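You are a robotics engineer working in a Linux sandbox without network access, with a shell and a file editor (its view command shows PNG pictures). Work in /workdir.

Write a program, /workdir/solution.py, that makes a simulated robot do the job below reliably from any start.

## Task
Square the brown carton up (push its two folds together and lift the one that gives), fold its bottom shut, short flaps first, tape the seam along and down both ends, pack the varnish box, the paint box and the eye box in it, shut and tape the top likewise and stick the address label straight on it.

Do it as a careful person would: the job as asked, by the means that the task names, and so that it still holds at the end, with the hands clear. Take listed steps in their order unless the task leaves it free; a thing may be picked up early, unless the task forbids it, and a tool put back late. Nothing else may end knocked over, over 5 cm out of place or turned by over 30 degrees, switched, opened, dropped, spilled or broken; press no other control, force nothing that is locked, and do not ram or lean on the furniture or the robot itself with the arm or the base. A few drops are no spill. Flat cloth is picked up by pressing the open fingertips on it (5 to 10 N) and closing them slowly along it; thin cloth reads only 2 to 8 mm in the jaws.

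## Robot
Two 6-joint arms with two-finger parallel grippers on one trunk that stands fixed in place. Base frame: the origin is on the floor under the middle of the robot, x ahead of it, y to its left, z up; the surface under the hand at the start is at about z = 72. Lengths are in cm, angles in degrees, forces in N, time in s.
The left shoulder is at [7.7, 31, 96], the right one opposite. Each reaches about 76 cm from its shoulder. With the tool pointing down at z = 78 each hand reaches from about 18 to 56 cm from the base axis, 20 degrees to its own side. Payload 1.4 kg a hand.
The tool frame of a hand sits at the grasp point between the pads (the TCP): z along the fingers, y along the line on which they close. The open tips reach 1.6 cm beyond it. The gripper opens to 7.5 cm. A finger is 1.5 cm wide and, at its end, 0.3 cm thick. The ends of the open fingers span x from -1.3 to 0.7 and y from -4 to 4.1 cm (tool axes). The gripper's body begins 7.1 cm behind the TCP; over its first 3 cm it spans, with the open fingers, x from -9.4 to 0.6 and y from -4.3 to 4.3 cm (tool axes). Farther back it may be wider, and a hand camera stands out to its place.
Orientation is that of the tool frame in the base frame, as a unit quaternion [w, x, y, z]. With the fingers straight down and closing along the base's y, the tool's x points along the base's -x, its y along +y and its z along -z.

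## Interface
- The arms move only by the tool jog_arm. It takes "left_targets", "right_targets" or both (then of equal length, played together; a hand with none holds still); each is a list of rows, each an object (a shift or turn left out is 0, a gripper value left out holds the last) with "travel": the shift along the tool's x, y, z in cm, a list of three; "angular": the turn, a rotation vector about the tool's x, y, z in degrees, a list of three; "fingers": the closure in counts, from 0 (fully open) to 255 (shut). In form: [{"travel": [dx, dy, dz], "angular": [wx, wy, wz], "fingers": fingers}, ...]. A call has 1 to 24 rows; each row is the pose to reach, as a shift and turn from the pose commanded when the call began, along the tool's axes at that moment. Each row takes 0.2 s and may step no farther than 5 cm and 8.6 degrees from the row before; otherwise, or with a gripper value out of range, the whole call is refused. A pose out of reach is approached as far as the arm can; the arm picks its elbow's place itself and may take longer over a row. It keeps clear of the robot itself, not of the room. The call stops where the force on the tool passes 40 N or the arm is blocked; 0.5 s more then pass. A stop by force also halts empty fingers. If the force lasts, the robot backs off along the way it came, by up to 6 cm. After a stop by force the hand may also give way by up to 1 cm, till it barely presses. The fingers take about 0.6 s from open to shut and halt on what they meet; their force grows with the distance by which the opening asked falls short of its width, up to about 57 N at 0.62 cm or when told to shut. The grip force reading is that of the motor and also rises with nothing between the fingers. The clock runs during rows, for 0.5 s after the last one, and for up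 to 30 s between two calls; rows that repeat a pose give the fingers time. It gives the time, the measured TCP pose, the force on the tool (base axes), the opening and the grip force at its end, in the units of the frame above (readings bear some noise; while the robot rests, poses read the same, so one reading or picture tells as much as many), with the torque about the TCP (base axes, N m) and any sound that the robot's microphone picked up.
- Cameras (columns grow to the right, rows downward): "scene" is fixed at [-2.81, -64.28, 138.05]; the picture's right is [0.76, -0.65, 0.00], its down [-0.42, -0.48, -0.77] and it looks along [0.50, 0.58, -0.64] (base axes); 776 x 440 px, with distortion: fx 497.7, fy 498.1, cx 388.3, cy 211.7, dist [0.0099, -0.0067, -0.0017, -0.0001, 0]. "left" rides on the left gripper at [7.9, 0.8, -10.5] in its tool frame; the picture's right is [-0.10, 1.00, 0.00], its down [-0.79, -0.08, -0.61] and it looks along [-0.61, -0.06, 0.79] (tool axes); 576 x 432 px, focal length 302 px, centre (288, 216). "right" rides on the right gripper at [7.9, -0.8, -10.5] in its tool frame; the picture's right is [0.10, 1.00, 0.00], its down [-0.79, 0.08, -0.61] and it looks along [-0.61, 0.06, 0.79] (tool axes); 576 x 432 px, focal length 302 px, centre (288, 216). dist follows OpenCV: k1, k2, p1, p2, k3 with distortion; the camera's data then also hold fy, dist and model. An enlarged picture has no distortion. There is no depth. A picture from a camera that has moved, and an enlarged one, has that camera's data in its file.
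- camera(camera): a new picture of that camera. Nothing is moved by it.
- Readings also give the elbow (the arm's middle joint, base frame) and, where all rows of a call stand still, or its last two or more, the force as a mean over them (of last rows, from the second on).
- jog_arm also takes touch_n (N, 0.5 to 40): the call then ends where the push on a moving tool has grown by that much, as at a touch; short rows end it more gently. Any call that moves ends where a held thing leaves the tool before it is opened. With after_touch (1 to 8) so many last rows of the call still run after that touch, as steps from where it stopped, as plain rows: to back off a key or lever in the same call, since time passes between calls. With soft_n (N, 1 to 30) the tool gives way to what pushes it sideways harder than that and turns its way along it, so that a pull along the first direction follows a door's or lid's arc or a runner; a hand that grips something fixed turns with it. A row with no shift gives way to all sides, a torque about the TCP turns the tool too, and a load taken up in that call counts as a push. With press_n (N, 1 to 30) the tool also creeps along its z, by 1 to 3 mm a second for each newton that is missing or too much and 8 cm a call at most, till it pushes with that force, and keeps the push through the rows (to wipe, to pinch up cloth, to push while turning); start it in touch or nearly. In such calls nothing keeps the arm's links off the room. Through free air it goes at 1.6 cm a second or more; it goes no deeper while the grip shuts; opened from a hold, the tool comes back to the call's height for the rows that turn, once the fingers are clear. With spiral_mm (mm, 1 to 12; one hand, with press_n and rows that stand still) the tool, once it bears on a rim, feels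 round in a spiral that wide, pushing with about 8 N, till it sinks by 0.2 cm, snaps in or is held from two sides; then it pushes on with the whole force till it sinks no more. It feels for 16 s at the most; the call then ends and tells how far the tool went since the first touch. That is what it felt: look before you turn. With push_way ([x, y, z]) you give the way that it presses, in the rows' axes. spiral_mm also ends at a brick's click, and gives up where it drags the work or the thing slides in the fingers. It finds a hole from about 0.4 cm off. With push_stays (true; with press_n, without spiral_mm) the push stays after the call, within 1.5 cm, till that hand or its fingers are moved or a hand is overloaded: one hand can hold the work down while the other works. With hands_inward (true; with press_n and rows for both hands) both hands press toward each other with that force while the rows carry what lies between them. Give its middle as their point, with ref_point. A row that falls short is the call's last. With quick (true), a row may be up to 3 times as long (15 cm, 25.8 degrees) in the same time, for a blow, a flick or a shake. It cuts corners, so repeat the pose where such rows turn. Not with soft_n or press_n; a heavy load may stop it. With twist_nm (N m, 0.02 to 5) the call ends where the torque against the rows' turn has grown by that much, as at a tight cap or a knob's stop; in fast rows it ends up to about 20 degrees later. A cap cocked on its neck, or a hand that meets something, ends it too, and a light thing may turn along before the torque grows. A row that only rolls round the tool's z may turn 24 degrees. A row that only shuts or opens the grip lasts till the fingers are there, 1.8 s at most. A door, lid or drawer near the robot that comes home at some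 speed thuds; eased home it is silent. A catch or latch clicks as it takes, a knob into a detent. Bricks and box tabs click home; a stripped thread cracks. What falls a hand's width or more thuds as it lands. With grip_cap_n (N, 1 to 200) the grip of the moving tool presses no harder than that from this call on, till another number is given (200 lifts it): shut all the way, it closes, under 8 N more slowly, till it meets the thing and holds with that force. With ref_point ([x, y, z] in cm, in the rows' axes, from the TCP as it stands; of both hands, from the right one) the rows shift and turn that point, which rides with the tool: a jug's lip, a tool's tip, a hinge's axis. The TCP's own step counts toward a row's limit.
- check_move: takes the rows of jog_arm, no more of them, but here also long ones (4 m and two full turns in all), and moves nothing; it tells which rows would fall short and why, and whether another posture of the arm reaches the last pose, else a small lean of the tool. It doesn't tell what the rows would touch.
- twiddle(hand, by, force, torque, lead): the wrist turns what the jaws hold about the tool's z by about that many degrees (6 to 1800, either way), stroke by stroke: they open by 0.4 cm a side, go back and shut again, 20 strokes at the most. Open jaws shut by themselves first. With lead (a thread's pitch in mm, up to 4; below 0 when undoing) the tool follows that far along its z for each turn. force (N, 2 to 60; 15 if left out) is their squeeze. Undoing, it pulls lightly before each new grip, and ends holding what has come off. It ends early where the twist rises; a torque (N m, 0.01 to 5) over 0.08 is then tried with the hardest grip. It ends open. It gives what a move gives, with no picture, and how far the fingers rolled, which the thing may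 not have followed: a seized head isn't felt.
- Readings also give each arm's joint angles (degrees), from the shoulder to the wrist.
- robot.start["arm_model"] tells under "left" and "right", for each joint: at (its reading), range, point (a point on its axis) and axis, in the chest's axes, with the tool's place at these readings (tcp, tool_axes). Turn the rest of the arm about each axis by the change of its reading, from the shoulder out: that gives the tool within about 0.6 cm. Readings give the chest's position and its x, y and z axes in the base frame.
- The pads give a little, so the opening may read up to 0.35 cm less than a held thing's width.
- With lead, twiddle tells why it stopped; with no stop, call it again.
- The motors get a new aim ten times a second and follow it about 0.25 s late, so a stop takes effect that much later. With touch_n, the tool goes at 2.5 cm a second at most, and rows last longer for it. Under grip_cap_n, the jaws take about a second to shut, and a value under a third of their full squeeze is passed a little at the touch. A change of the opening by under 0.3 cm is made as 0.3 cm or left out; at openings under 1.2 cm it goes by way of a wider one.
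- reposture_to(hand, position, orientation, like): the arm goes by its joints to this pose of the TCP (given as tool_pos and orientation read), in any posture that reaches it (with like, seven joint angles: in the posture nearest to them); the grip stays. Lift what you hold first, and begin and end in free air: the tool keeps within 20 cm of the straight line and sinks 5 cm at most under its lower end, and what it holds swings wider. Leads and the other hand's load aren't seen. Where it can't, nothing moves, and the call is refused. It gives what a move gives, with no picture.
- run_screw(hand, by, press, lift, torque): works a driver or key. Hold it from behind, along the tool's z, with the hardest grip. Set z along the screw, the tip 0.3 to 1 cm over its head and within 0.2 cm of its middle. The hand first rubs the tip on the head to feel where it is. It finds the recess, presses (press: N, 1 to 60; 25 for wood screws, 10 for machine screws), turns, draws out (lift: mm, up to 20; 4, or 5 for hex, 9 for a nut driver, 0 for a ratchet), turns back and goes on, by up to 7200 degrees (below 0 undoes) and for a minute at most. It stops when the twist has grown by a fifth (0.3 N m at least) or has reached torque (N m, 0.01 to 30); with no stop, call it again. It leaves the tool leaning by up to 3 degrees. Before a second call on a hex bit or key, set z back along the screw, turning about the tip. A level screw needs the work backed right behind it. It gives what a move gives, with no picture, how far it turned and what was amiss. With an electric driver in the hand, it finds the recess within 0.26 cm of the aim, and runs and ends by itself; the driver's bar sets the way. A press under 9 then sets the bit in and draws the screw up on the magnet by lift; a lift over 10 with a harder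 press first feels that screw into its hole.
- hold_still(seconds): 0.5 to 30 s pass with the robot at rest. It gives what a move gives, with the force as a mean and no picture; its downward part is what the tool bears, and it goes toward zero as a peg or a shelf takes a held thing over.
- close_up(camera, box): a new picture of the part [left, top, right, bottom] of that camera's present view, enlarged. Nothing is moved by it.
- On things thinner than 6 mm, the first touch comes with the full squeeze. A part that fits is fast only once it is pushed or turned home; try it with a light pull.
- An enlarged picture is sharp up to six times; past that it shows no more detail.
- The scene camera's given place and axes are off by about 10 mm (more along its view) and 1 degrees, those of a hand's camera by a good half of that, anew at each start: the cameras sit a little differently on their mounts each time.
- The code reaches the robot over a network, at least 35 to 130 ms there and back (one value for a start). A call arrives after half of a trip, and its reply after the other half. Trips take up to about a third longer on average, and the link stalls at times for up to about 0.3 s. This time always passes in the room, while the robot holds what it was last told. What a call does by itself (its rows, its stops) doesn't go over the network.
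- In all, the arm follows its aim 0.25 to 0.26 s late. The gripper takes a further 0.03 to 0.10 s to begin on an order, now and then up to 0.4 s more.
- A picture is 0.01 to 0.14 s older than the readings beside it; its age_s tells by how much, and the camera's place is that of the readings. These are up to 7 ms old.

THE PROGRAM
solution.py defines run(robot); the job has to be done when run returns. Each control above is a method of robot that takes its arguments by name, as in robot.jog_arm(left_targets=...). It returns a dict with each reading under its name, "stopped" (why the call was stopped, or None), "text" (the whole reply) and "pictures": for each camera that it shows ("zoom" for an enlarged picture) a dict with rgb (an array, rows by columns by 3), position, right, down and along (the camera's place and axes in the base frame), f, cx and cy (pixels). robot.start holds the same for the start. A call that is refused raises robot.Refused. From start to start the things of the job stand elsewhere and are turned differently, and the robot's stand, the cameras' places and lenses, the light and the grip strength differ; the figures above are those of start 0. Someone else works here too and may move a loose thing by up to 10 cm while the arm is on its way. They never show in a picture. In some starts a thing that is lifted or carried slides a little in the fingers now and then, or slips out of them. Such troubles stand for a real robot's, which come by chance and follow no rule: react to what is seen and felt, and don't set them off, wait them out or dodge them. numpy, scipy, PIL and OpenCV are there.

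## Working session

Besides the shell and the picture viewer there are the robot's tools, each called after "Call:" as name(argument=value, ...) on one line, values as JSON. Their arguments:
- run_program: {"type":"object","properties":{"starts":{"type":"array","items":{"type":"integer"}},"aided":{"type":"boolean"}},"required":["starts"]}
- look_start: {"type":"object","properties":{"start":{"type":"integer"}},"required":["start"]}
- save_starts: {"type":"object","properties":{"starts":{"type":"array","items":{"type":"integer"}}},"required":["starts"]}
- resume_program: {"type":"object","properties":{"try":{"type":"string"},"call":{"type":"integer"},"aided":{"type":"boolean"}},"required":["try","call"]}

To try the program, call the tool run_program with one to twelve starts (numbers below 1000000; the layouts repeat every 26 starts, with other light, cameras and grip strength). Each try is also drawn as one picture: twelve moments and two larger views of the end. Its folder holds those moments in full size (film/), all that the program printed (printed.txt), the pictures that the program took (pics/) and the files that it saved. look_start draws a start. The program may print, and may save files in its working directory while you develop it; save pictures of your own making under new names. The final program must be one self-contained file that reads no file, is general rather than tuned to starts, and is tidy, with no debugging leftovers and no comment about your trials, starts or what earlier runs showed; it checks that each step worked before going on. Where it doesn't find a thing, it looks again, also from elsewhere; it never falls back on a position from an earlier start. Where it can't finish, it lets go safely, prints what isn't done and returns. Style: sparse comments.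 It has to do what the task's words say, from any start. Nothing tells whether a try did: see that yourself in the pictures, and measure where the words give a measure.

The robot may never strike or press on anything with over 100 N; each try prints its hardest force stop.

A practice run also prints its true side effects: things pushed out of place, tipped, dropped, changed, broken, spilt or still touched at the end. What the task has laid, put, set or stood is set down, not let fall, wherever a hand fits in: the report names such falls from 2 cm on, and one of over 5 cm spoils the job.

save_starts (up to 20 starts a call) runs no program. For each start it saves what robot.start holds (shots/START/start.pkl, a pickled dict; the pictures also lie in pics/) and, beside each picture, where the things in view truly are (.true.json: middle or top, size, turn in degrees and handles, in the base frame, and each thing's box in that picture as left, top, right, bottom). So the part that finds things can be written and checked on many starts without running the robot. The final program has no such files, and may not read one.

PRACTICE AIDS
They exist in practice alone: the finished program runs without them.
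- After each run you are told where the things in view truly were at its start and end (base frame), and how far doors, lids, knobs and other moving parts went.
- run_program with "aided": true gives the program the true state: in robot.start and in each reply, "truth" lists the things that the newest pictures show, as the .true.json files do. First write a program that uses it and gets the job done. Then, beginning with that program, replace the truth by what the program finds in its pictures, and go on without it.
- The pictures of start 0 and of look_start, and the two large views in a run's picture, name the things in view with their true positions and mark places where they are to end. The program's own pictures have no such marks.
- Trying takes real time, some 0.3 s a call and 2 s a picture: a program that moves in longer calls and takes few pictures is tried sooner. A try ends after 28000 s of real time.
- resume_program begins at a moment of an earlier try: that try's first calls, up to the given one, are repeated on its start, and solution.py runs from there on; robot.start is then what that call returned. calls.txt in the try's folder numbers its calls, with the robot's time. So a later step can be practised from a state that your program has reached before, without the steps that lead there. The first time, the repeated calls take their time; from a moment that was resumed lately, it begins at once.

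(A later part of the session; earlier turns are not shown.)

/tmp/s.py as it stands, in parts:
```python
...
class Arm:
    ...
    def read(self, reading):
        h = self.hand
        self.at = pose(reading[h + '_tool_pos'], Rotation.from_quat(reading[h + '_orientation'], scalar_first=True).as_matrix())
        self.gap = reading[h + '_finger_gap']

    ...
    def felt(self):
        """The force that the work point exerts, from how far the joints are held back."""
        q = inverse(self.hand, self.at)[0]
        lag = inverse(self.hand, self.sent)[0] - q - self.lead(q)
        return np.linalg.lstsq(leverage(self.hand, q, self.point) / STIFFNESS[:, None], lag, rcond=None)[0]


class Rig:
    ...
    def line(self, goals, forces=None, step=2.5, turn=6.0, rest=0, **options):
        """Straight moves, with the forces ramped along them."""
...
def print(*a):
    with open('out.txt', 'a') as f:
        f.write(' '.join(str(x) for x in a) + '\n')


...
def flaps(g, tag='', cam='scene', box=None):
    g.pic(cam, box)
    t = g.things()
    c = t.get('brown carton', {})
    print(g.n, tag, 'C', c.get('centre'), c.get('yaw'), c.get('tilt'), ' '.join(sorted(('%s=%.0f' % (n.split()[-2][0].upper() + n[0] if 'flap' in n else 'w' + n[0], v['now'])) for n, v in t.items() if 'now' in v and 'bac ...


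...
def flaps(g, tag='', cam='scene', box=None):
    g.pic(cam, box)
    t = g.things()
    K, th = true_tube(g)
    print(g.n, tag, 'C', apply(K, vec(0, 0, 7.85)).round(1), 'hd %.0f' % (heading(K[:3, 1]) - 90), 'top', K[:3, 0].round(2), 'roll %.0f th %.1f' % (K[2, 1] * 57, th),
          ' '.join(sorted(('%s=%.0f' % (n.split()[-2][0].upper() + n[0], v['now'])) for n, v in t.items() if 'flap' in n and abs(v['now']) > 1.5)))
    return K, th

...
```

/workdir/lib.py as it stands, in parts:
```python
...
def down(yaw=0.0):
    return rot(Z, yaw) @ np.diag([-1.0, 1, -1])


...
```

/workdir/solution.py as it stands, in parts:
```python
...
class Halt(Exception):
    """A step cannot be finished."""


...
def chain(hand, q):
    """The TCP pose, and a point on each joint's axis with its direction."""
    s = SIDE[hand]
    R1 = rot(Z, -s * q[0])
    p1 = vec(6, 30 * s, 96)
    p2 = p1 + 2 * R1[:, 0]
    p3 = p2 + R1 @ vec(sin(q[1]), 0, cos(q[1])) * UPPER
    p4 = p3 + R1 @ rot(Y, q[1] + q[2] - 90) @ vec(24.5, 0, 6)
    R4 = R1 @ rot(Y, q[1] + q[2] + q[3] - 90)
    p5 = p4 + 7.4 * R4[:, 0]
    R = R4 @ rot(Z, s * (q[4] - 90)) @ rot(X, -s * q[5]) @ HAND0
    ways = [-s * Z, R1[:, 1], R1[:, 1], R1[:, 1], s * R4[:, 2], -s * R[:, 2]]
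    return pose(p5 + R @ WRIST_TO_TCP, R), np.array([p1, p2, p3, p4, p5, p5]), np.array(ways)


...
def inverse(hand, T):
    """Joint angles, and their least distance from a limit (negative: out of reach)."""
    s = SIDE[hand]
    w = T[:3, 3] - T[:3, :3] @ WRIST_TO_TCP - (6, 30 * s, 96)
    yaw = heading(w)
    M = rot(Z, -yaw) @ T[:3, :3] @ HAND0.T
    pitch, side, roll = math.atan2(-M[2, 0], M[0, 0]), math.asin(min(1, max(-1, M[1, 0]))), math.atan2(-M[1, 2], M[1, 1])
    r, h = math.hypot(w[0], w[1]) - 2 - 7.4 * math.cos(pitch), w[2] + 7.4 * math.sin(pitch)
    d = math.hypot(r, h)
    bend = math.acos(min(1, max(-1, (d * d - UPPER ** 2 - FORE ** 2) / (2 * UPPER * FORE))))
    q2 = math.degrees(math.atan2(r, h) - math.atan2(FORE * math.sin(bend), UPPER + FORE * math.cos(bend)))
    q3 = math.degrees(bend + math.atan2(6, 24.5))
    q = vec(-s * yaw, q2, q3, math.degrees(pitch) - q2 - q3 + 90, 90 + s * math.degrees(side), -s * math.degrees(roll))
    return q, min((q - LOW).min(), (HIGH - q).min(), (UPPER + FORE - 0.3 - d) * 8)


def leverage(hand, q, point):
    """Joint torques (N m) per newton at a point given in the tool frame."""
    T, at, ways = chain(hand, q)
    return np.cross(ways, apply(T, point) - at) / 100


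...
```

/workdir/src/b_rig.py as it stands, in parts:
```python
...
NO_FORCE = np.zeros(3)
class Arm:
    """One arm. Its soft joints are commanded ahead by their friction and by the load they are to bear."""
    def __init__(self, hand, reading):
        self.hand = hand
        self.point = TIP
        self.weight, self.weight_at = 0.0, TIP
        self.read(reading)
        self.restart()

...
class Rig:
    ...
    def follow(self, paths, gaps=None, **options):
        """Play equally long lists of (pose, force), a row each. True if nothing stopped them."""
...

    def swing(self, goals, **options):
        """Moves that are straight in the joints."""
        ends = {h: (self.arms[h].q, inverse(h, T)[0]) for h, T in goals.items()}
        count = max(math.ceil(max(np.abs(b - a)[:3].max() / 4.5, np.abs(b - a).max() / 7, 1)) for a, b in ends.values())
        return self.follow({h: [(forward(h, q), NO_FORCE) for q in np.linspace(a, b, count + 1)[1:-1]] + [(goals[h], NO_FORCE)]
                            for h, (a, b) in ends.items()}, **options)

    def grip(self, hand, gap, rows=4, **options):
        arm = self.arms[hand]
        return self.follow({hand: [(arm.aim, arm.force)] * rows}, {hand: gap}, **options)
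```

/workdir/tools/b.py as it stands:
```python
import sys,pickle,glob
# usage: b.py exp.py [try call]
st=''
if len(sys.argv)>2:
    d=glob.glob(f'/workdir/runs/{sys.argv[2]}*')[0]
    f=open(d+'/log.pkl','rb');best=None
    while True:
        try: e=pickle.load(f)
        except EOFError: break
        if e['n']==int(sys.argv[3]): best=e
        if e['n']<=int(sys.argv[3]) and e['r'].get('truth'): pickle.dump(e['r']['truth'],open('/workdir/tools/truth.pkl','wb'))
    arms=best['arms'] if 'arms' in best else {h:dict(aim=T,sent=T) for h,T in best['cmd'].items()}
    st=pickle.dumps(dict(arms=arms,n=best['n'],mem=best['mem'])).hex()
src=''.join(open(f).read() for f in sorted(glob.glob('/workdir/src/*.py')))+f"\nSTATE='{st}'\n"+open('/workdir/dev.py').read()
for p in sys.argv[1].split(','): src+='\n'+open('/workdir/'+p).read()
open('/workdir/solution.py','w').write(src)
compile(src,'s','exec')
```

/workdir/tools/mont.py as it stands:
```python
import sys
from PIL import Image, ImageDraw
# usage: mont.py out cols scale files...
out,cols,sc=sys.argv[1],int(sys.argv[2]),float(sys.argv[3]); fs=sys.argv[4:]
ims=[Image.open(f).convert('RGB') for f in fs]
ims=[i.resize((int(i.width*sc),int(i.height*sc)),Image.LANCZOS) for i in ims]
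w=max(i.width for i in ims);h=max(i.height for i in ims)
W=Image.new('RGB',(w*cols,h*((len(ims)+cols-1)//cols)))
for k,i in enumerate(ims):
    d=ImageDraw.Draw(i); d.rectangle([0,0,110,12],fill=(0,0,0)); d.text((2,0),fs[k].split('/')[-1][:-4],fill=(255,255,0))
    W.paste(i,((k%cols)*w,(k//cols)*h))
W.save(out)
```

View /workdir/start0/pics/000_scene.png

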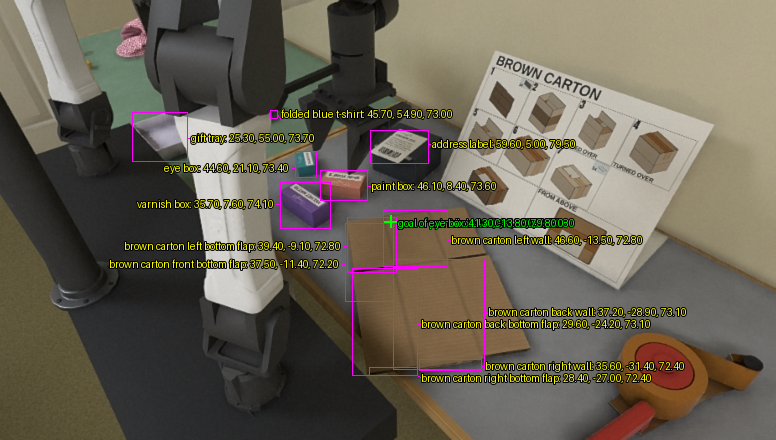

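```bash
cd /workdir && ls runs/ && ls runs/001*/pics | head -30; cat runs/034_start30/out.txt; ls runs/034_start30/pics
```

```text
003_start25
004_start25
005_start25
006_start25
007_start25
008_start25
009_start25
010_start9
011_start9
012_start25
013_start25
014_start25
015_start25
016_start25
017_start25
018_start25
019_start25
020_start25
021_start25
022_start25
023_start25
024_start25
025_start25
025_start4
025_start8
026_start25
027_start25
028_start51
029_start51
030_start30
030_start36
030_start51
031_start30
032_start30
033_start30
034_start30
67 free C [ 39.9 -15.6  84.6] hd -12 top [-0.  0. -1.] roll 0 th 91.3 
77 by C [ 39.9 -15.6  84.6] hd -12 top [-0.  0. -1.] roll 0 th 91.3 
79 0 C [ 40.2 -15.5  84.6] hd -11 top [-0.  0. -1.] roll 0 th 90.7 
      [ 1.  -0.1 -2.9] [ 0.4 -0.2 -1. ]
81 0 C [ 41.1 -15.5  84.6] hd -11 top [-0.  0. -1.] roll -0 th 89.8 Bl=2 Br=2 Tf=-2
      [ 0.9 -0.1 -6. ] [ 0.5 -0.5 -5.3]
83 15 C [ 41.1 -15.5  84.6] hd -11 top [-0.  0. -1.] roll -0 th 89.8 Bl=10 Br=12
      [ 0.3 -0.9 -5.6] [ 0.6  1.  -5.1]
STOP 84 stopped in row 3 (left hand): the arm was blocked (hand on something outside); the commanded pose is now the m
85 30 C [ 41.3 -15.4  84.8] hd -12 top [-0.03  0.01 -1.  ] roll -0 th 89.6 Bl=11 Br=12
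      [ 0.   0.  -0.1] [ 0.1 -0.1 -0.2]
87 45 C [ 41.2 -15.1  84.6] hd -12 top [-0.  0. -1.] roll 0 th 88.4 Bl=19 Br=16
      [ 0.  -4.7 -9.3] [  3.5   4.8 -11.4]
89 70 C [ 40.8 -14.1  84.6] hd -11 top [ 0.  0. -1.] roll 0 th 84.6 Bl=35 Br=30 Tb=2
      [-1.2 -6.  -8.1] [  3.9   6.3 -11.9]
91 90 C [ 40.8 -14.1  84.6] hd -11 top [ 0. -0. -1.] roll 0 th 84.5 Bl=34 Br=30 Tb=2
      [-1.2 -8.2 -9.4] [  4.8   8.4 -13.1]
93 115 C [ 40.8 -14.1  84.6] hd -11 top [ 0. -0. -1.] roll 0 th 84.5 Bl=35 Br=31 Tb=2
      [ -1.6  -8.1 -10.5] [  6.1   8.4 -16.8]
95 135 C [ 41.1 -14.2  84.6] hd -11 top [-0.  0. -1.] roll 0 th 84.5 Br=28 Tf=-2
      [ -1.1  -7.9 -12. ] [  6.8   7.5 -19.7]
97 140 C [ 42.  -14.3  84.6] hd -11 top [-0.01  0.   -1.  ] roll -0 th 84.3 Br=29 Tf=-4
      [ -0.6  -8.  -13.8] [  7.9   7.  -22.3]
100  C [ 39.2 -13.6  84.6] hd -7 top [ 0. -0. -1.] roll -0 th 78.2 Bl=19 Br=14
082_scene.json
082_scene.png
083_scene.json
083_scene.png
087_left.json
087_left.png
088_scene.json
088_scene.png
090_left.json
090_left.png
091_scene.json
091_scene.png
095_scene.json
095_scene.png
097_scene.json
097_scene.png
099_scene.json
099_scene.png
101_scene.json
101_scene.png
103_scene.json
103_scene.png
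105_scene.json
105_scene.png
107_scene.json
107_scene.png
109_scene.json
109_scene.png
111_scene.json
111_scene.png
113_scene.json
113_scene.png
115_scene.json
115_scene.png
118_scene.json
118_scene.pngls: cannot access 'runs/001*/pics': No such file or directory
```

View /workdir/runs/033_start30/film.png

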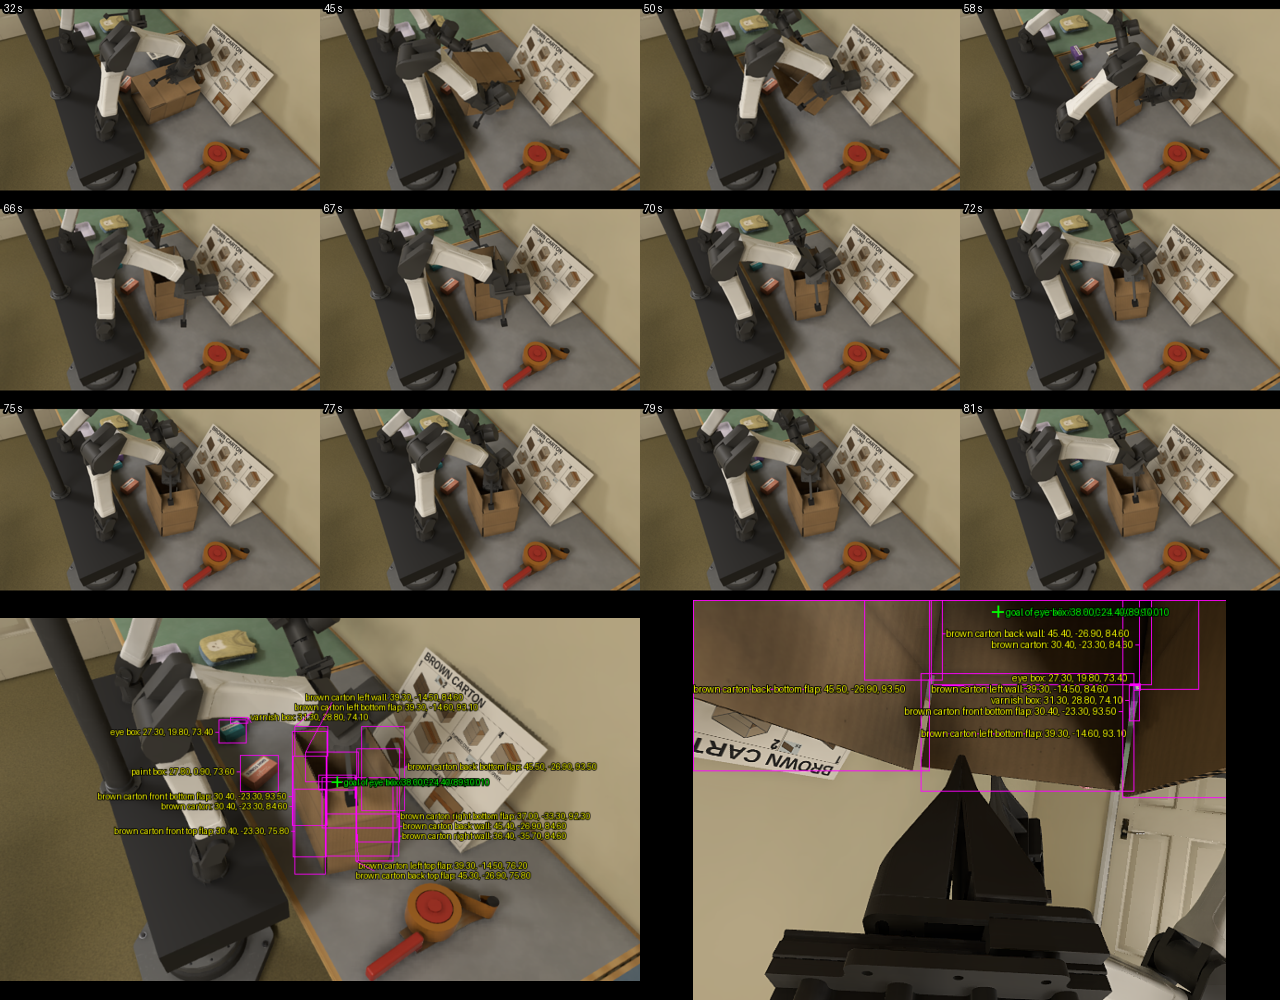

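```bash
cd /workdir && cp src/a_kin.py /tmp/a_kin_old.py && cat > src/a_kin.py <<'EOF'
import math

import cv2
import numpy as np
from scipy.optimize import least_squares
from scipy.spatial.transform import Rotation

X, Y, Z = EYE = np.eye(3)
HANDS = ('left', 'right')
SIDE = {'left': 1.0, 'right': -1.0}
TABLE = 72.0


class Halt(Exception):
    """A step cannot be finished."""


# ---------------------------------------------------------------- geometry

def vec(*parts):
    return np.stack(np.broadcast_arrays(*parts), -1).astype(float)


def norm(v):
    return np.linalg.norm(v, axis=-1)


def unit(v):
    return np.asarray(v, float) / norm(v)[..., None]


def sin(deg):
    return np.sin(np.radians(deg))


def cos(deg):
    return np.cos(np.radians(deg))


def angle(y, x):
    return np.degrees(np.arctan2(y, x))


def wrap(deg, period=360):
    return (deg + period / 2) % period - period / 2


def heading(v):
    return angle(v[..., 1], v[..., 0])


def rot(axis, deg):
    K, deg = np.cross(EYE, unit(axis)), np.asarray(deg, float)[..., None, None]
    return EYE + sin(deg) * K + (1 - cos(deg)) * (K @ K)


def pose(p=(0, 0, 0), R=EYE):
    p = np.asarray(p, float)
    T = np.zeros(np.broadcast_shapes(p.shape[:-1], R.shape[:-2]) + (4, 4))
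    T[..., :3, :3], T[..., :3, 3], T[..., 3, 3] = R, p, 1
    return T


def spin(axis, deg):
    return pose(R=rot(axis, deg))


def flat(x, y, yaw, z=TABLE):
    return pose(vec(x, y, z), rot(Z, yaw))


def axes(z, x):
    z = unit(z)
    x = unit(x - (x * z).sum(-1, keepdims=True) * z)
    return np.stack(np.broadcast_arrays(x, np.cross(z, x), z), -1)


def inv(T):
    R = np.swapaxes(T[..., :3, :3], -1, -2)
    return pose(-(R @ T[..., :3, 3:])[..., 0], R)


def apply(T, P):
    """One pose on many points, or many poses on one point."""
    return (T[..., :3, :3] @ np.asarray(P, float)[..., None])[..., 0] + T[..., :3, 3]


def shifted(T, d):
    return pose(T[..., :3, 3] + d, T[..., :3, :3])


def turn_vector(R):
    return Rotation.from_matrix(R).as_rotvec(degrees=True)


def apart(A, B):
    c = ((A[..., :3, :3] * B[..., :3, :3]).sum((-1, -2)) - 1) / 2
    return norm(A[..., :3, 3] - B[..., :3, 3]), np.degrees(np.arccos(np.clip(c, -1, 1)))


def blend(A, B, t):
    w = np.radians(turn_vector(A[:3, :3].T @ B[:3, :3]))
    return pose(A[:3, 3] + t * (B[:3, 3] - A[:3, 3]), A[:3, :3] @ cv2.Rodrigues(w * t)[0])


def grid(*ranges):
    return [m.ravel() for m in np.meshgrid(*ranges, indexing='ij')]


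# -------------------------------------------------------------- kinematics

LOW = vec(-148, -88, 2, -88, 2, -118)
HIGH = vec(173, 118, 175, 88, 178, 118)
HAND0 = np.array([[0, 0, 1.0], [0, 1, 0], [-1, 0, 0]])
WRIST_TO_TCP = vec(4.4, 0, 16.63)
UPPER, FORE = 26.4, math.hypot(24.5, 6)
TIP = vec(0, 0, 1.6)
DOWN = np.diag([-1.0, 1, -1])


def tip_at(p, R, point=TIP):
    return pose(p - R @ point, R)


def chain(hand, q):
    """The TCP pose, and a point on each joint's axis with its direction."""
    s = SIDE[hand]
    a, b, c, d, e, f = np.moveaxis(q, -1, 0)
    R1 = rot(Z, -s * a)
    p1 = vec(6, 30 * s, 96) + 0 * R1[..., 0]
    p2 = p1 + 2 * R1[..., 0]
    p3 = p2 + R1 @ rot(Y, b) @ Z * UPPER
    p4 = p3 + R1 @ rot(Y, b + c - 90) @ vec(24.5, 0, 6)
    R4 = R1 @ rot(Y, b + c + d - 90)
    p5 = p4 + 7.4 * R4[..., 0]
    R = R4 @ rot(Z, s * (e - 90)) @ rot(X, -s * f) @ HAND0
    ways = [-s * R1[..., 2], R1[..., 1], R1[..., 1], R1[..., 1], s * R4[..., 2], -s * R[..., 2]]
    return pose(p5 + R @ WRIST_TO_TCP, R), np.stack([p1, p2, p3, p4, p5, p5], -2), np.stack(ways, -2)


def forward(hand, q):
    return chain(hand, q)[0]


def inverse(hand, T):
    """Joint angles, and their least distance from a limit (negative: out of reach)."""
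    s = SIDE[hand]
    w = apply(T, -WRIST_TO_TCP) - (6, 30 * s, 96)
    yaw = heading(w)
    M = rot(Z, -yaw) @ T[..., :3, :3] @ HAND0.T
    pitch, roll = angle(-M[..., 2, 0], M[..., 0, 0]), angle(-M[..., 1, 2], M[..., 1, 1])
    side = np.degrees(np.arcsin(np.clip(M[..., 1, 0], -1, 1)))
    r, h = norm(w[..., :2]) - 2 - 7.4 * cos(pitch), w[..., 2] + 7.4 * sin(pitch)
    d = np.hypot(r, h)
    bend = np.degrees(np.arccos(np.clip((d * d - UPPER ** 2 - FORE ** 2) / (2 * UPPER * FORE), -1, 1)))
    q2, q3 = angle(r, h) - angle(FORE * sin(bend), UPPER + FORE * cos(bend)), bend + angle(6, 24.5)
    q = vec(-s * yaw, q2, q3, pitch - q2 - q3 + 90, 90 + s * side, -s * roll)
    return q, np.minimum(np.minimum(q - LOW, HIGH - q).min(-1), (UPPER + FORE - 0.3 - d) * 8)


def leverage(hand, q, point):
    """Joint torques (N m) per newton at a point given in the tool frame."""
    T, at, ways = chain(hand, q)
    return np.cross(ways, apply(T, point) - at) / 100
EOF
python3 - <<'EOF'
import numpy as np,time
A={};B={}
exec(open('/tmp/a_kin_old.py').read(),A);exec(open('/workdir/src/a_kin.py').read(),B)
rng=np.random.default_rng(0)
Q=rng.uniform([-60,-30,30,-80,20,-110],[60,60,170,80,160,110],(200,6))
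for h in('left','right'):
    T,at,w=B['chain'](h,Q);q,r=B['inverse'](h,T)
    e=0
    for i in range(200):
        a=A['chain'](h,Q[i]);b=A['inverse'](h,a[0])
        e=max(e,abs(a[0]-T[i]).max(),abs(a[1]-at[i]).max(),abs(a[2]-w[i]).max(),abs(b[0]-q[i]).max(),abs(b[1]-r[i]))
    print(e)
t=time.time()
for i in range(200): B['inverse']('left',B['forward']('left',Q[i]))
print((time.time()-t)/200)
EOF
python3 - <<'EOF'
import json,glob
for s in range(26):
    tr={}
    for f in glob.glob(f'/workdir/shots/{s}/pics/*.true.json'):
        for t in json.load(open(f))['things']: tr[t['name']]=t
    print(s,[(k,t.get('centre'),t.get('size'),t.get('yaw')) for k,t in tr.items() if k in('leaflet',)], [k for k in tr if 'carton' not in k and 'box' not in k and 'label' not in k and k!='leaflet'])
EOF
```

```text
3.623767952376511e-13
3.623767952376511e-13
0.0002597582340240479
0 [] ['gift tray', 'folded yellow t-shirt', 'folded blue t-shirt']
1 [('leaflet', [63.7, -25.9, 85.3], [42.0, 19.3, 26.5], -92.0)] []
2 [] ['gift tray', 'folded yellow t-shirt', 'folded blue t-shirt']
3 [] ['gift tray', 'folded yellow t-shirt', 'folded blue t-shirt']
4 [('leaflet', [69.2, -22.0, 85.3], [42.0, 19.3, 26.5], -90.0)] []
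5 [] ['folded yellow t-shirt', 'folded blue t-shirt', 'gift tray']
6 [] ['gift tray', 'folded yellow t-shirt', 'folded blue t-shirt']
7 [] ['gift tray']
8 [] ['gift tray', 'folded yellow t-shirt']
9 [] []
10 [] []
11 [] []
12 [] []
13 [('leaflet', [67.5, -14.9, 85.3], [42.0, 19.3, 26.5], -89.0)] []
14 [] []
15 [] ['gift tray']
16 [] ['gift tray', 'folded yellow t-shirt']
17 [] []
18 [] []
19 [] []
20 [] []
21 [] []
22 [] []
23 [] []
24 [] ['gift tray', 'folded yellow t-shirt', 'folded blue t-shirt']
25 [] []
```

```bash
cd /workdir && python3 tools/mont.py /tmp/m.png 3 0.66 $(for s in 1 2 3 5 7 11 13 17 22; do echo shots/$s/pics/000_scene.png; done); ls shots/1/pics
```

```text
000_left.json
000_left.png
000_left.true.json
000_right.json
000_right.png
000_right.true.json
000_scene.json
000_scene.png
000_scene.true.json
```

View /tmp/m.png

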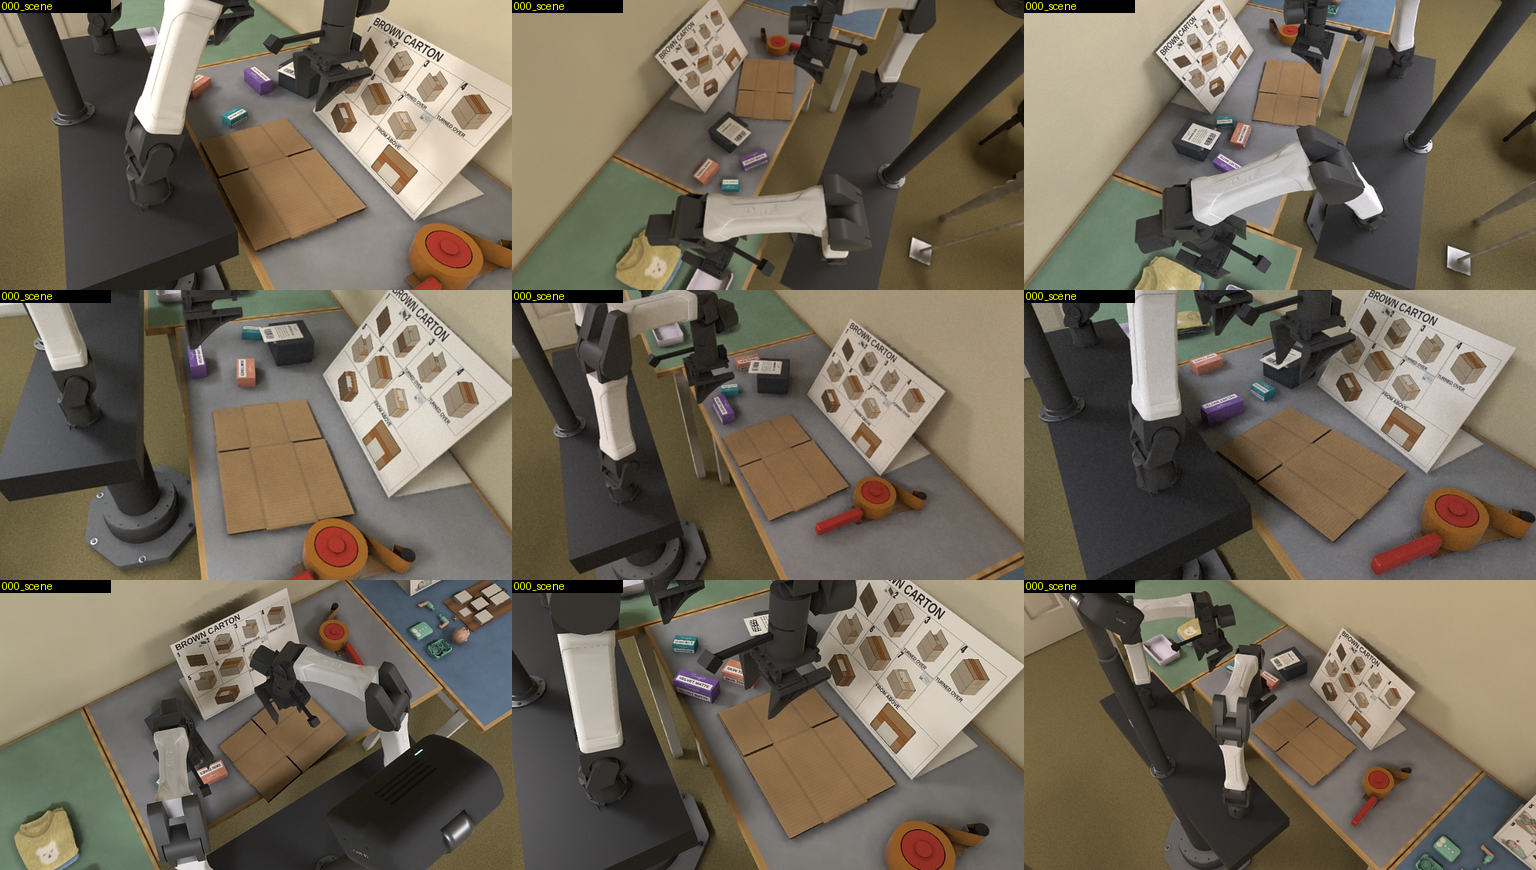

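```bash
cd /workdir && cat > src/b_plan.py <<'EOF'


# --------------------------------------------------------------- clearance

def block(T, size, radius=0.0):
    """An obstacle: a box round the origin of T, grown by a radius."""
    return inv(T), vec(*size) / 2, radius


def rod_block(a, b, radius):
    return block(pose((a + b) / 2, axes(b - a + 1e-6, vec(1, 0.37, 0.21))), (0, 0, norm(b - a)), radius)


def beads(rods):
    """Balls (x, y, z, radius) strung along rods."""
    return np.concatenate([np.linspace([*a, r], [*b, r], math.ceil(norm(b - a) / max(1.4, 1.2 * r)) + 1) for a, b, r in rods])


def finger_rods(gap):
    return [(vec(x0, s * (gap / 2 + y0), z0), vec(x1, s * (gap / 2 + y1), z1), r) for s in (-1, 1) for x0, y0, z0, x1, y1, z1, r in
            ((0.2, 0.1, 1.3, 0.2, 1.0, -6.5, 0.45), (-0.8, 0.1, 1.3, -4.4, 0.7, -3.4, 0.45), (-4.4, 0.6, -3.6, -8.8, 0.8, -6.2, 0.7))]


BODY_RODS = [(vec(x, -3.8, -8.2), vec(x, 3.8, -8.2), 1.6) for x in (-0.9, -4.4, -8.2)] + [
    (vec(-4.4, 0, -11.5), vec(-4.4, 0, -16.6), 3.6), (vec(-1, 0, -13), vec(7, 0, -13), 0.9), (vec(8.6, 0, -11.2), vec(8.6, 0, -12.2), 2.2)]
ROOM = [block(pose(vec(50, 0, TABLE - 20)), (200, 300, 40)), block(pose(vec(-7, 0, 88.5)), (40, 84, 4))]


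def link_rods(at, ways):
    """Upper arm, forearm, wrist and its motor."""
    p2, p3, p4, p5 = (at[..., i, :] for i in (1, 2, 3, 4))
    up = np.cross(unit(p4 - p3), ways[..., 2, :])
    return [(p2 + (p3 - p2) * 0.4, p3, 4.2), (p3 + 5 * up, p4, 3.6), (p4, p5, 3.6), (p5 - 3.5 * ways[..., 4, :], p5 + 3.5 * ways[..., 4, :], 3.2)]


def arm_blocks(hand, q, gap, load=()):
    T, at, ways = chain(hand, q)
    rods = [(apply(T, a), apply(T, b), r) for a, b, r in finger_rods(gap) + BODY_RODS + list(load)]
    return [rod_block(*rod) for rod in rods + link_rods(at, ways)]


def distance(points, radii, blocks):
    """The least gap between each set of balls and the blocks."""
    P = points.reshape(-1, 3).astype(np.float32).T
    low, high = P.min(1), P.max(1)
    least = np.full(P.shape[1], 9, np.float32)
    for T, half, radius in blocks:
        if (np.abs(apply(T, (low + high) / 2)) - np.abs(T[:3, :3]) @ (high - low) / 2 - half).max() > 9 + radius:
            continue
        d = np.abs(T[:3, :3].astype(np.float32) @ P + T[:3, 3:].astype(np.float32)) - half[:, None].astype(np.float32)
        least = np.minimum(least, np.sqrt((np.maximum(d, 0) ** 2).sum(0)) + np.minimum(d.max(0), 0) - np.float32(radius))
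    return (least.reshape(points.shape[:-1]) - radii).min(-1)


def clearance(hand, q, gap, avoid, work=(), load=()):
    """How far the arm stays from `avoid`, and all but its fingers and their load from `work` and the room."""
    T, at, ways = chain(hand, q)
    place = lambda balls: balls[:, :3] @ np.swapaxes(T[..., :3, :3], -1, -2) + T[..., None, :3, 3]
    body, ends = beads(BODY_RODS), beads(finger_rods(gap) + list(load))
    links = [(a + t * (b - a), r) for (a, b, r), n in zip(link_rods(at, ways), (4, 6, 3, 3)) for t in np.linspace(0, 1, n)]
    points = np.concatenate([place(body), np.stack([p for p, _ in links], -2)], -2)
    radii = np.concatenate([body[:, 3], [r for _, r in links]])
    return np.minimum(distance(points, radii, [*avoid, *work, *ROOM]), distance(place(ends), ends[:, 3], avoid))


def best_path(hand, paths, cost, gap, avoid, work=(), load=(), margin=2.5):
    """Of the candidate paths (N x M poses), the one that best joins low cost with reach and clearance, and its score."""
    q, room = inverse(hand, paths)
    room = room.min(1)
    score = cost + (np.maximum(8 - room, 0) / 3) ** 2 + 200 * (room < 0.5)
    best, least = 0, np.inf
    order = np.argsort(score)
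    for first in range(0, min(len(order), 3000), 100):
        batch = order[first:first + 100]
        if score[batch[0]] >= least:
            break
        clear = clearance(hand, q[batch], gap, avoid, work, load)
        total = score[batch] + 2 * (np.maximum(margin - clear, 0) ** 2).max(1)
        if total.min() < least:
            best, least = batch[total.argmin()], total.min()
    return best, least


def joint_steps(a, b):
    return np.max(np.abs(b - a) / (4.5, 4.5, 4.5, 7, 7, 9), -1)


def route(hand, start, goal, gap, avoid, load=(), margin=3.5):
    """Joint angles to pass on the way from start to goal."""
    rng = np.random.default_rng(0)
    t = np.linspace(0, 1, 13)[:, None]
    avoid = [*avoid, *ROOM]
    tight = clearance(hand, np.array([start, goal]), gap, avoid, load=load) - 0.3
    ends = forward(hand, np.array([start, goal]))
    best, least = None, np.inf
    for stops, count in ((0, 1), (1, 120), (2, 150), (2, 150), (3, 150)):
        along = np.sort(rng.uniform(0, 1, (count, stops, 1)), 1)
        T = forward(hand, start + along * (goal - start) + rng.normal(size=(count, stops, 6)) * rng.uniform(0, 25, (count, 1, 1)))
        via = inverse(hand, shifted(T, rng.uniform(0, 16, (count, stops, 1)) * Z))[0]
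        via = np.clip(via, LOW + (5, 5, 28, 5, 5, 5), HIGH - 5)
        ways = np.concatenate([np.tile(start, (count, 1, 1)), via, np.tile(goal, (count, 1, 1))], 1)
        q = (ways[:, :-1, None] * (1 - t) + ways[:, 1:, None] * t).reshape(count, -1, 6)
        d, a = apart(forward(hand, q)[:, :, None], ends)
        need = np.minimum(margin, (tight + 0.25 * (d + a / 8)).min(-1))
        short = np.maximum(need - clearance(hand, q, gap, avoid, load=load), 0).max(1)
        cost = joint_steps(ways[:, :-1], ways[:, 1:]).sum(1) + 40 * short
        if cost.min() < least:
            best, least, lack = ways[cost.argmin()], cost.min(), short[cost.argmin()]
        if lack < 0.3:
            break
    return best, lack
EOF
git mv src/b_rig.py src/c_rig.py 2>/dev/null || mv src/b_rig.py src/c_rig.py
python3 - <<'EOF'
import re
s=open('/workdir/src/c_rig.py').read()
s=s.replace("""        self.weight, self.weight_at = 0.0, TIP
""","""        self.weight, self.weight_at, self.load = 0.0, TIP, []
""")
a=s.index("    def swing(")
b=s.index("    def grip(")
s=s[:a]+'''    def other(self, hand):
        arm = self.arms[HANDS[hand == 'left']]
        return arm_blocks(arm.hand, arm.q, arm.gap, arm.load)

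    def choose(self, hand, paths, cost, gap, avoid, work=(), margin=2.5):
        best, score = best_path(hand, paths, cost, gap, [*avoid, *self.other(hand)], work, self.arms[hand].load, margin)
        if score >= 200:
            raise Halt(f'the {hand} hand cannot reach its work')
        return best

    def travel(self, hand, T, avoid, gap=None):
        """A move through free air."""
        arm = self.arms[hand]
        way, lack = route(hand, arm.q, inverse(hand, T)[0], max(arm.gap, gap or 0), [*avoid, *self.other(hand)], arm.load)
        qs = np.concatenate([np.linspace(a, b, math.ceil(joint_steps(a, b)) + 2)[1:] for a, b in zip(way, way[1:])])
        return self.follow({hand: [(P, NO_FORCE) for P in [*forward(hand, qs[:-1]), T]]}, None if gap is None else {hand: gap})

'''+s[b:]
open('/workdir/src/c_rig.py','w').write(s)
EOF
python3 - <<'EOF'
import numpy as np,time,glob
M={}
exec(''.join(open(f).read() for f in sorted(glob.glob('/workdir/src/*.py'))),M)
globals().update(M)
print(len(beads(BODY_RODS)),len(beads(finger_rods(0))))
av=[block(pose(vec(40,-15,84.5)),(15,21,25))]+arm_blocks('left',vec(-29,5,92,80,90,-28),7.5)
a=inverse('right',pose(vec(40,-38,80),DOWN))[0];b=inverse('right',pose(vec(38,5,80),rot(Y,-10)@DOWN))[0]
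t=time.time();w,l=route('right',a,b,0,av);print(w.round(),l,time.time()-t)
# overlay on a start picture
import pickle,cv2
for s,f in((4,'/tmp/a.png'),(13,'/tmp/b.png')):
    st=pickle.load(open(f'/workdir/shots/{s}/start.pkl','rb'));p=st['pictures']['scene'];im=cv2.resize(p['rgb'][:,:,::-1],None,fx=1.3,fy=1.3).copy()
    for h in HANDS:
        A=Arm(h,st);T,at,ways=chain(h,A.q)
        rods=[(apply(T,a),apply(T,b),r) for a,b,r in finger_rods(7.5)+BODY_RODS]+link_rods(at,ways)
        for x in beads(rods):
            d=x[:3]-p['position'];z=d@p['along']
            cv2.circle(im,(int(1.3*(p['cx']+p['f']*(d@p['right'])/z)),int(1.3*(p['cy']+p['f']*(d@p['down'])/z))),int(1.3*p['f']*x[3]/z),(0,255,0),1)
    cv2.imwrite(f,im)
cv2.imwrite('/tmp/m.png',np.vstack([cv2.imread('/tmp/a.png'),cv2.imread('/tmp/b.png')]))
EOF
```

```text
27 36
[[-12.  37.  99.  45.  90. -12.]
 [-35.  37.  64.  83. 133.  13.]
 [ 42.  27.  52.  62. 117.  46.]
 [ 46.  54.  66.  53.  97.  46.]] 0.022486782073974698 0.27442502975463867
```

View /tmp/m.png

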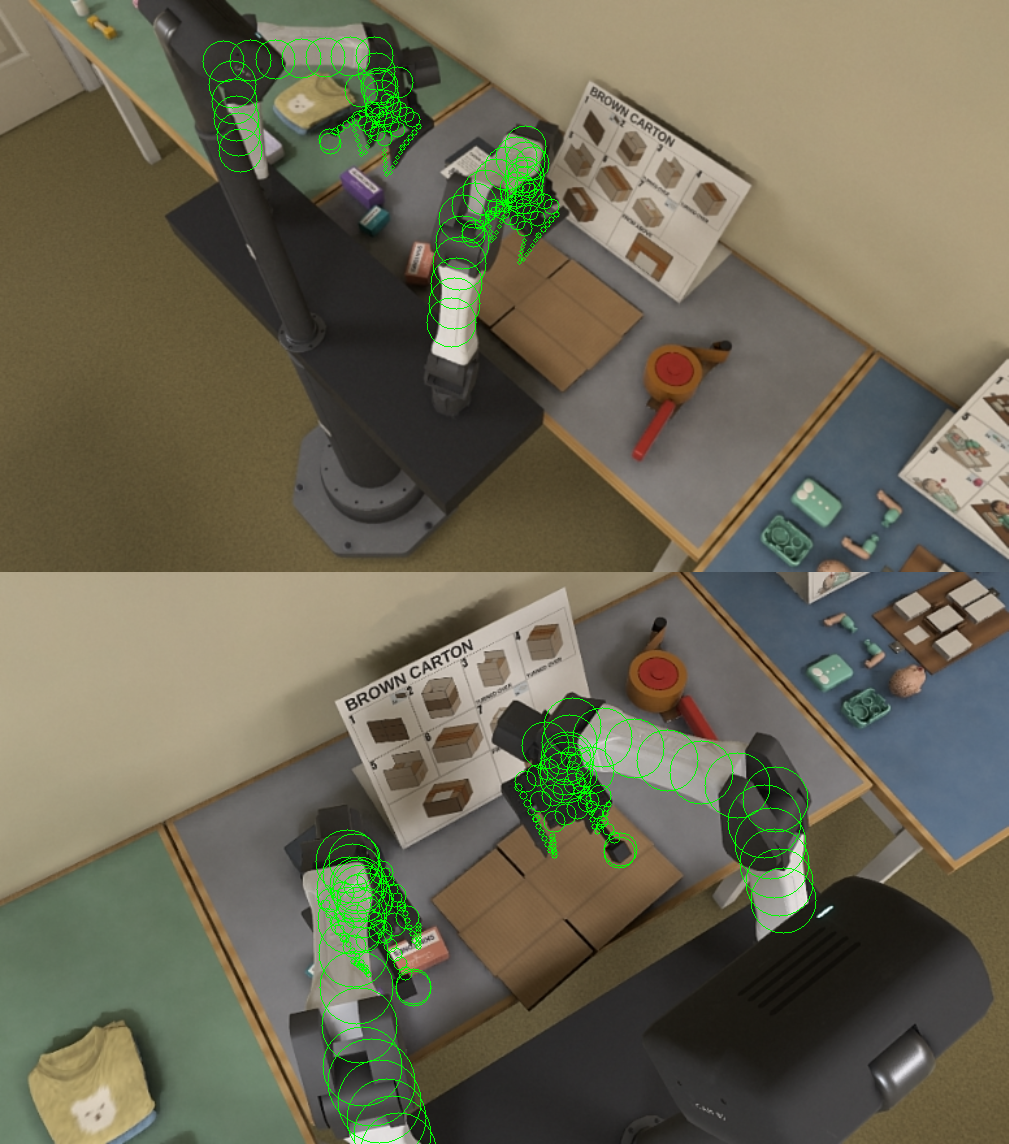

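```bash
cd /workdir && python3 - <<'EOF'
s=open('src/b_plan.py').read()
a=s.index("def link_rods");b=s.index("def arm_blocks")
s=s[:a]+'''def link_rods(hand, at, ways):
    """Upper arm, forearm, wrist and its motor."""
    p2, p3, p4, p5 = (at[..., i, :] for i in (1, 2, 3, 4))
    up, out = np.cross(unit(p4 - p3), ways[..., 2, :]), SIDE[hand] * ways[..., 4, :]
    return [(p2 + (p3 - p2) * 0.4, p3, 4.6), (p3 + 5.5 * up, p4, 4.0), (p4, p5, 3.6), (p5, p5 + 6 * out, 3.4)]


'''+s[b:]
s=s.replace("link_rods(at, ways)","link_rods(hand, at, ways)")
s=s.replace("(40, 84, 4))]","(40, 84, 4)), rod_block(vec(-5, 0, 90), vec(0, 0, 150), 5)]")
open('src/b_plan.py','w').write(s)
EOF
cat > exp/up.py <<'EOF'
def box_frame(g, tag='', cam='scene'):
    K, th = flaps(g, tag, cam)
    C = apply(K, vec(0, -7.5 * cos(th), 7.85))
    return pose(vec(C[0], C[1], 72), rot(Z, wrap(heading(K[:3, 1]) - 90, 180)))


HINGES = dict(near=(-7.7, 0, 0, 0, 20.1), far=(7.7, 0, 0, 180, 20.1), left=(0, 10.7, -0.4, -90, 14.1), right=(0, -10.7, -0.4, 90, 14.1))


def hinge(B, rim, name):
    x, y, z, yaw, _ = HINGES[name]
    return B @ flat(x, y, yaw, rim + z)


def carton_blocks(B, rim, angles):
    out = [block(hinge(B, rim, n) @ pose(vec(0.2, 0, -rim / 2)), (0.4, HINGES[n][4] + 1.4, rim)) for n in HINGES]
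    return out + [block(hinge(B, rim, n) @ spin(Y, a) @ pose(vec(0.2, 0, 3.75)), (0.4, HINGES[n][4], 7.5)) for n, a in angles.items()]


def leanings(tilts, step=30, roll_step=20):
    """Tool orientations that lean from straight down."""
    tilt, way, roll = grid(tilts, np.arange(0, 360, step), np.arange(0, 360, roll_step))
    keep = (tilt > 0) | (way == 0)
    return (rot(Z, way) @ rot(Y, -tilt) @ rot(Z, roll - way) @ DOWN)[keep]


def fold(g, hand, B, rim, name, angles, end, avoid):
    H, arm = hinge(B, rim, name), g.arms[hand]
    Rs = leanings(np.arange(0, 56, 8))
    side = np.array([(0.6, 0.7, -3.4), (0.6, -0.7, -3.4), (-4.6, 0.7, -3.4), (-4.6, -0.7, -3.4)]) - (-0.3, 0, 1.6)
    local = side @ np.swapaxes(H[:3, :3].T @ Rs, 1, 2)
    slopes = angle(local[..., 0], local[..., 2])
    flank, back = slopes.max(1), slopes.min(1)
    point = vec(-0.3, 0, 1.6)

    def track(a, lift=0.0):
        f = np.maximum(flank, a)
        p = 7.5 * vec(sin(a), 0, cos(a)) - 3 * vec(sin(f), 0, cos(f)) + (0.4 + lift) * vec(-cos(f), 0, sin(f))
        return tip_at(apply(H, p), Rs, point)

    stops = [a for a in (0, 15, 30, 45, 60, 75, 90, 105, 120, 135) if a <= end]
    paths = np.stack([track(0, 3)] + [track(a) for a in stops], 1)
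    cost = ((flank - 42) / 8) ** 2 + (np.maximum(end - 170 - back, 0) / 5) ** 2
    others = {n: a for n, a in angles.items() if n != name}
    fixed = carton_blocks(B, rim, others)
    i = g.choose(hand, paths, cost, 0, avoid + fixed[4:], fixed[:4])
    print('fold', name, hand, 'flank %.0f back %.0f' % (flank[i], back[i]), 'z', Rs[i][:, 2], 'x', Rs[i][:, 0], 'room', inverse(hand, paths[i])[1].min().round(), 'clear', clearance(hand, inverse(hand, paths[i])[0], 0, avoid + fixed[4:], fixed[:4]).min().round(1))
    arm.point = point
    g.travel(hand, paths[i, 0], avoid + carton_blocks(B, rim, angles), gap=0)
    g.line({hand: paths[i, 1]}, step=1)
    for a, T in zip(stops, paths[i, 1:]):
        g.line({hand: T}, {hand: 5 * H[:3, :3] @ unit(vec(0.3 * cos(a), 0, -1))}, step=1, rest=1)
        if a % 30 == 0 or a == end:
            flaps(g, a); print('      ', arm.felt().round(1))
    g.line({hand: shifted(track(75)[i], 3 * Z)}, step=1.5)
    g.line({hand: shifted(track(45)[i], 8 * Z)})
EOF
cat > exp/e1.py <<'EOF'
@guarded
def run(g):
    L, R = g.left, g.right
    B = box_frame(g, 'free')
    A = dict(near=0, far=0, left=0, right=0)
    avoid = [block(flat(69.2, -22, 0, 85.3), (19.3, 42, 26.5))]
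    g.line({h: shifted(g.arms[h].aim, vec(0, SIDE[h] * 5, 3)) for h in HANDS})
    g.travel('left', pose(vec(34, 22, 104), rot(Y, -25) @ DOWN), avoid + carton_blocks(B, 17.6, A))
    fold(g, 'right', B, 17.6, 'right', A, 135, avoid)
    A['right'] = 85
    B = box_frame(g, 'after')
    fold(g, 'right', B, 17.6, 'left', A, 135, avoid)
    A['left'] = 85
    B = box_frame(g, 'after')
    fold(g, 'right', B, 17.6, 'far', A, 90, avoid)
    A['far'] = 45
    B = box_frame(g, 'after')
    fold(g, 'right', B, 17.6, 'near', A, 90, avoid)
    B = box_frame(g, 'after')
EOF
python3 tools/b.py exp/up.py,exp/e1.py 033_start30 66 && time python3 tools/dry.py 30 v | grep -v "^ \|^[0-9]"
```

```text
HALT the right hand cannot reach [ 42. -34.  87.] [-19.  58.  56.  91.  56. -23.] [('run', 599), ('line', 377), ('follow', 441)]
calls 1 rows 0
real	0m0.493s
user	0m0.598s
sys	0m0.057s
```

```bash
cd /workdir && sed -i '/g.line({h: shifted(g.arms\[h\].aim, vec(0, SIDE/d' exp/e1.py && python3 tools/b.py exp/up.py,exp/e1.py 033_start30 66 && time python3 tools/dry.py 30 v | grep -v "^ \|^[0-9]"
```

```text
fold right right flank 41 back -10 z [ 0.  0. -1.] x [-0.17 -0.98  0.  ] room 11.0 clear 1.7
fold left right flank 34 back -18 z [ 0.    0.41 -0.91] x [-0.17 -0.9  -0.4 ] room 13.0 clear 1.1
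fold far right flank 38 back 4 z [ 0.46  0.26 -0.85] x [-0.39 -0.8  -0.46] room 43.0 clear 1.8
fold near right flank 37 back -10 z [-0.26  0.46 -0.85] x [ 0.42 -0.73 -0.53] room 10.0 clear 1.5
HALT the right hand cannot reach [ 36. -15. 100.] [  17.   18.   80.   90.   59. -105.] [('run', 609), ('fold', 591), ('line', 377), ('follow', 441)]
calls 74 rows 220
real	0m1.301s
user	0m2.016s
sys	0m0.083s
```

```bash
cd /workdir && python3 - <<'EOF'
s=open('exp/up.py').read()
s=s.replace("[track(a) for a in stops], 1)","[track(a) for a in stops] + [track(80, 2), track(45, 3.5)], 1)")
s=s.replace("""    g.line({hand: shifted(track(75)[i], 3 * Z)}, step=1.5)
    g.line({hand: shifted(track(45)[i], 8 * Z)})
""","""    g.line({hand: paths[i, -2]}, step=1.5)
    g.line({hand: paths[i, -1]})
""")
open('exp/up.py','w').write(s)
EOF
python3 tools/b.py exp/up.py,exp/e1.py 033_start30 66 && time python3 tools/dry.py 30 v | grep -v "^ \|^[0-9]"
```

```text
fold right right flank 41 back -10 z [ 0.  0. -1.] x [-0.17 -0.98  0.  ] room 11.0 clear 1.7
fold left right flank 34 back -18 z [ 0.    0.41 -0.91] x [-0.17 -0.9  -0.4 ] room 13.0 clear 1.1
fold far right flank 38 back 4 z [ 0.46  0.26 -0.85] x [-0.39 -0.8  -0.46] room 43.0 clear 1.8
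fold near right flank 37 back -10 z [-0.26  0.46 -0.85] x [ 0.42 -0.73 -0.53] room 8.0 clear 1.5
calls 76 rows 222
real	0m1.318s
user	0m2.049s
sys	0m0.067s
```

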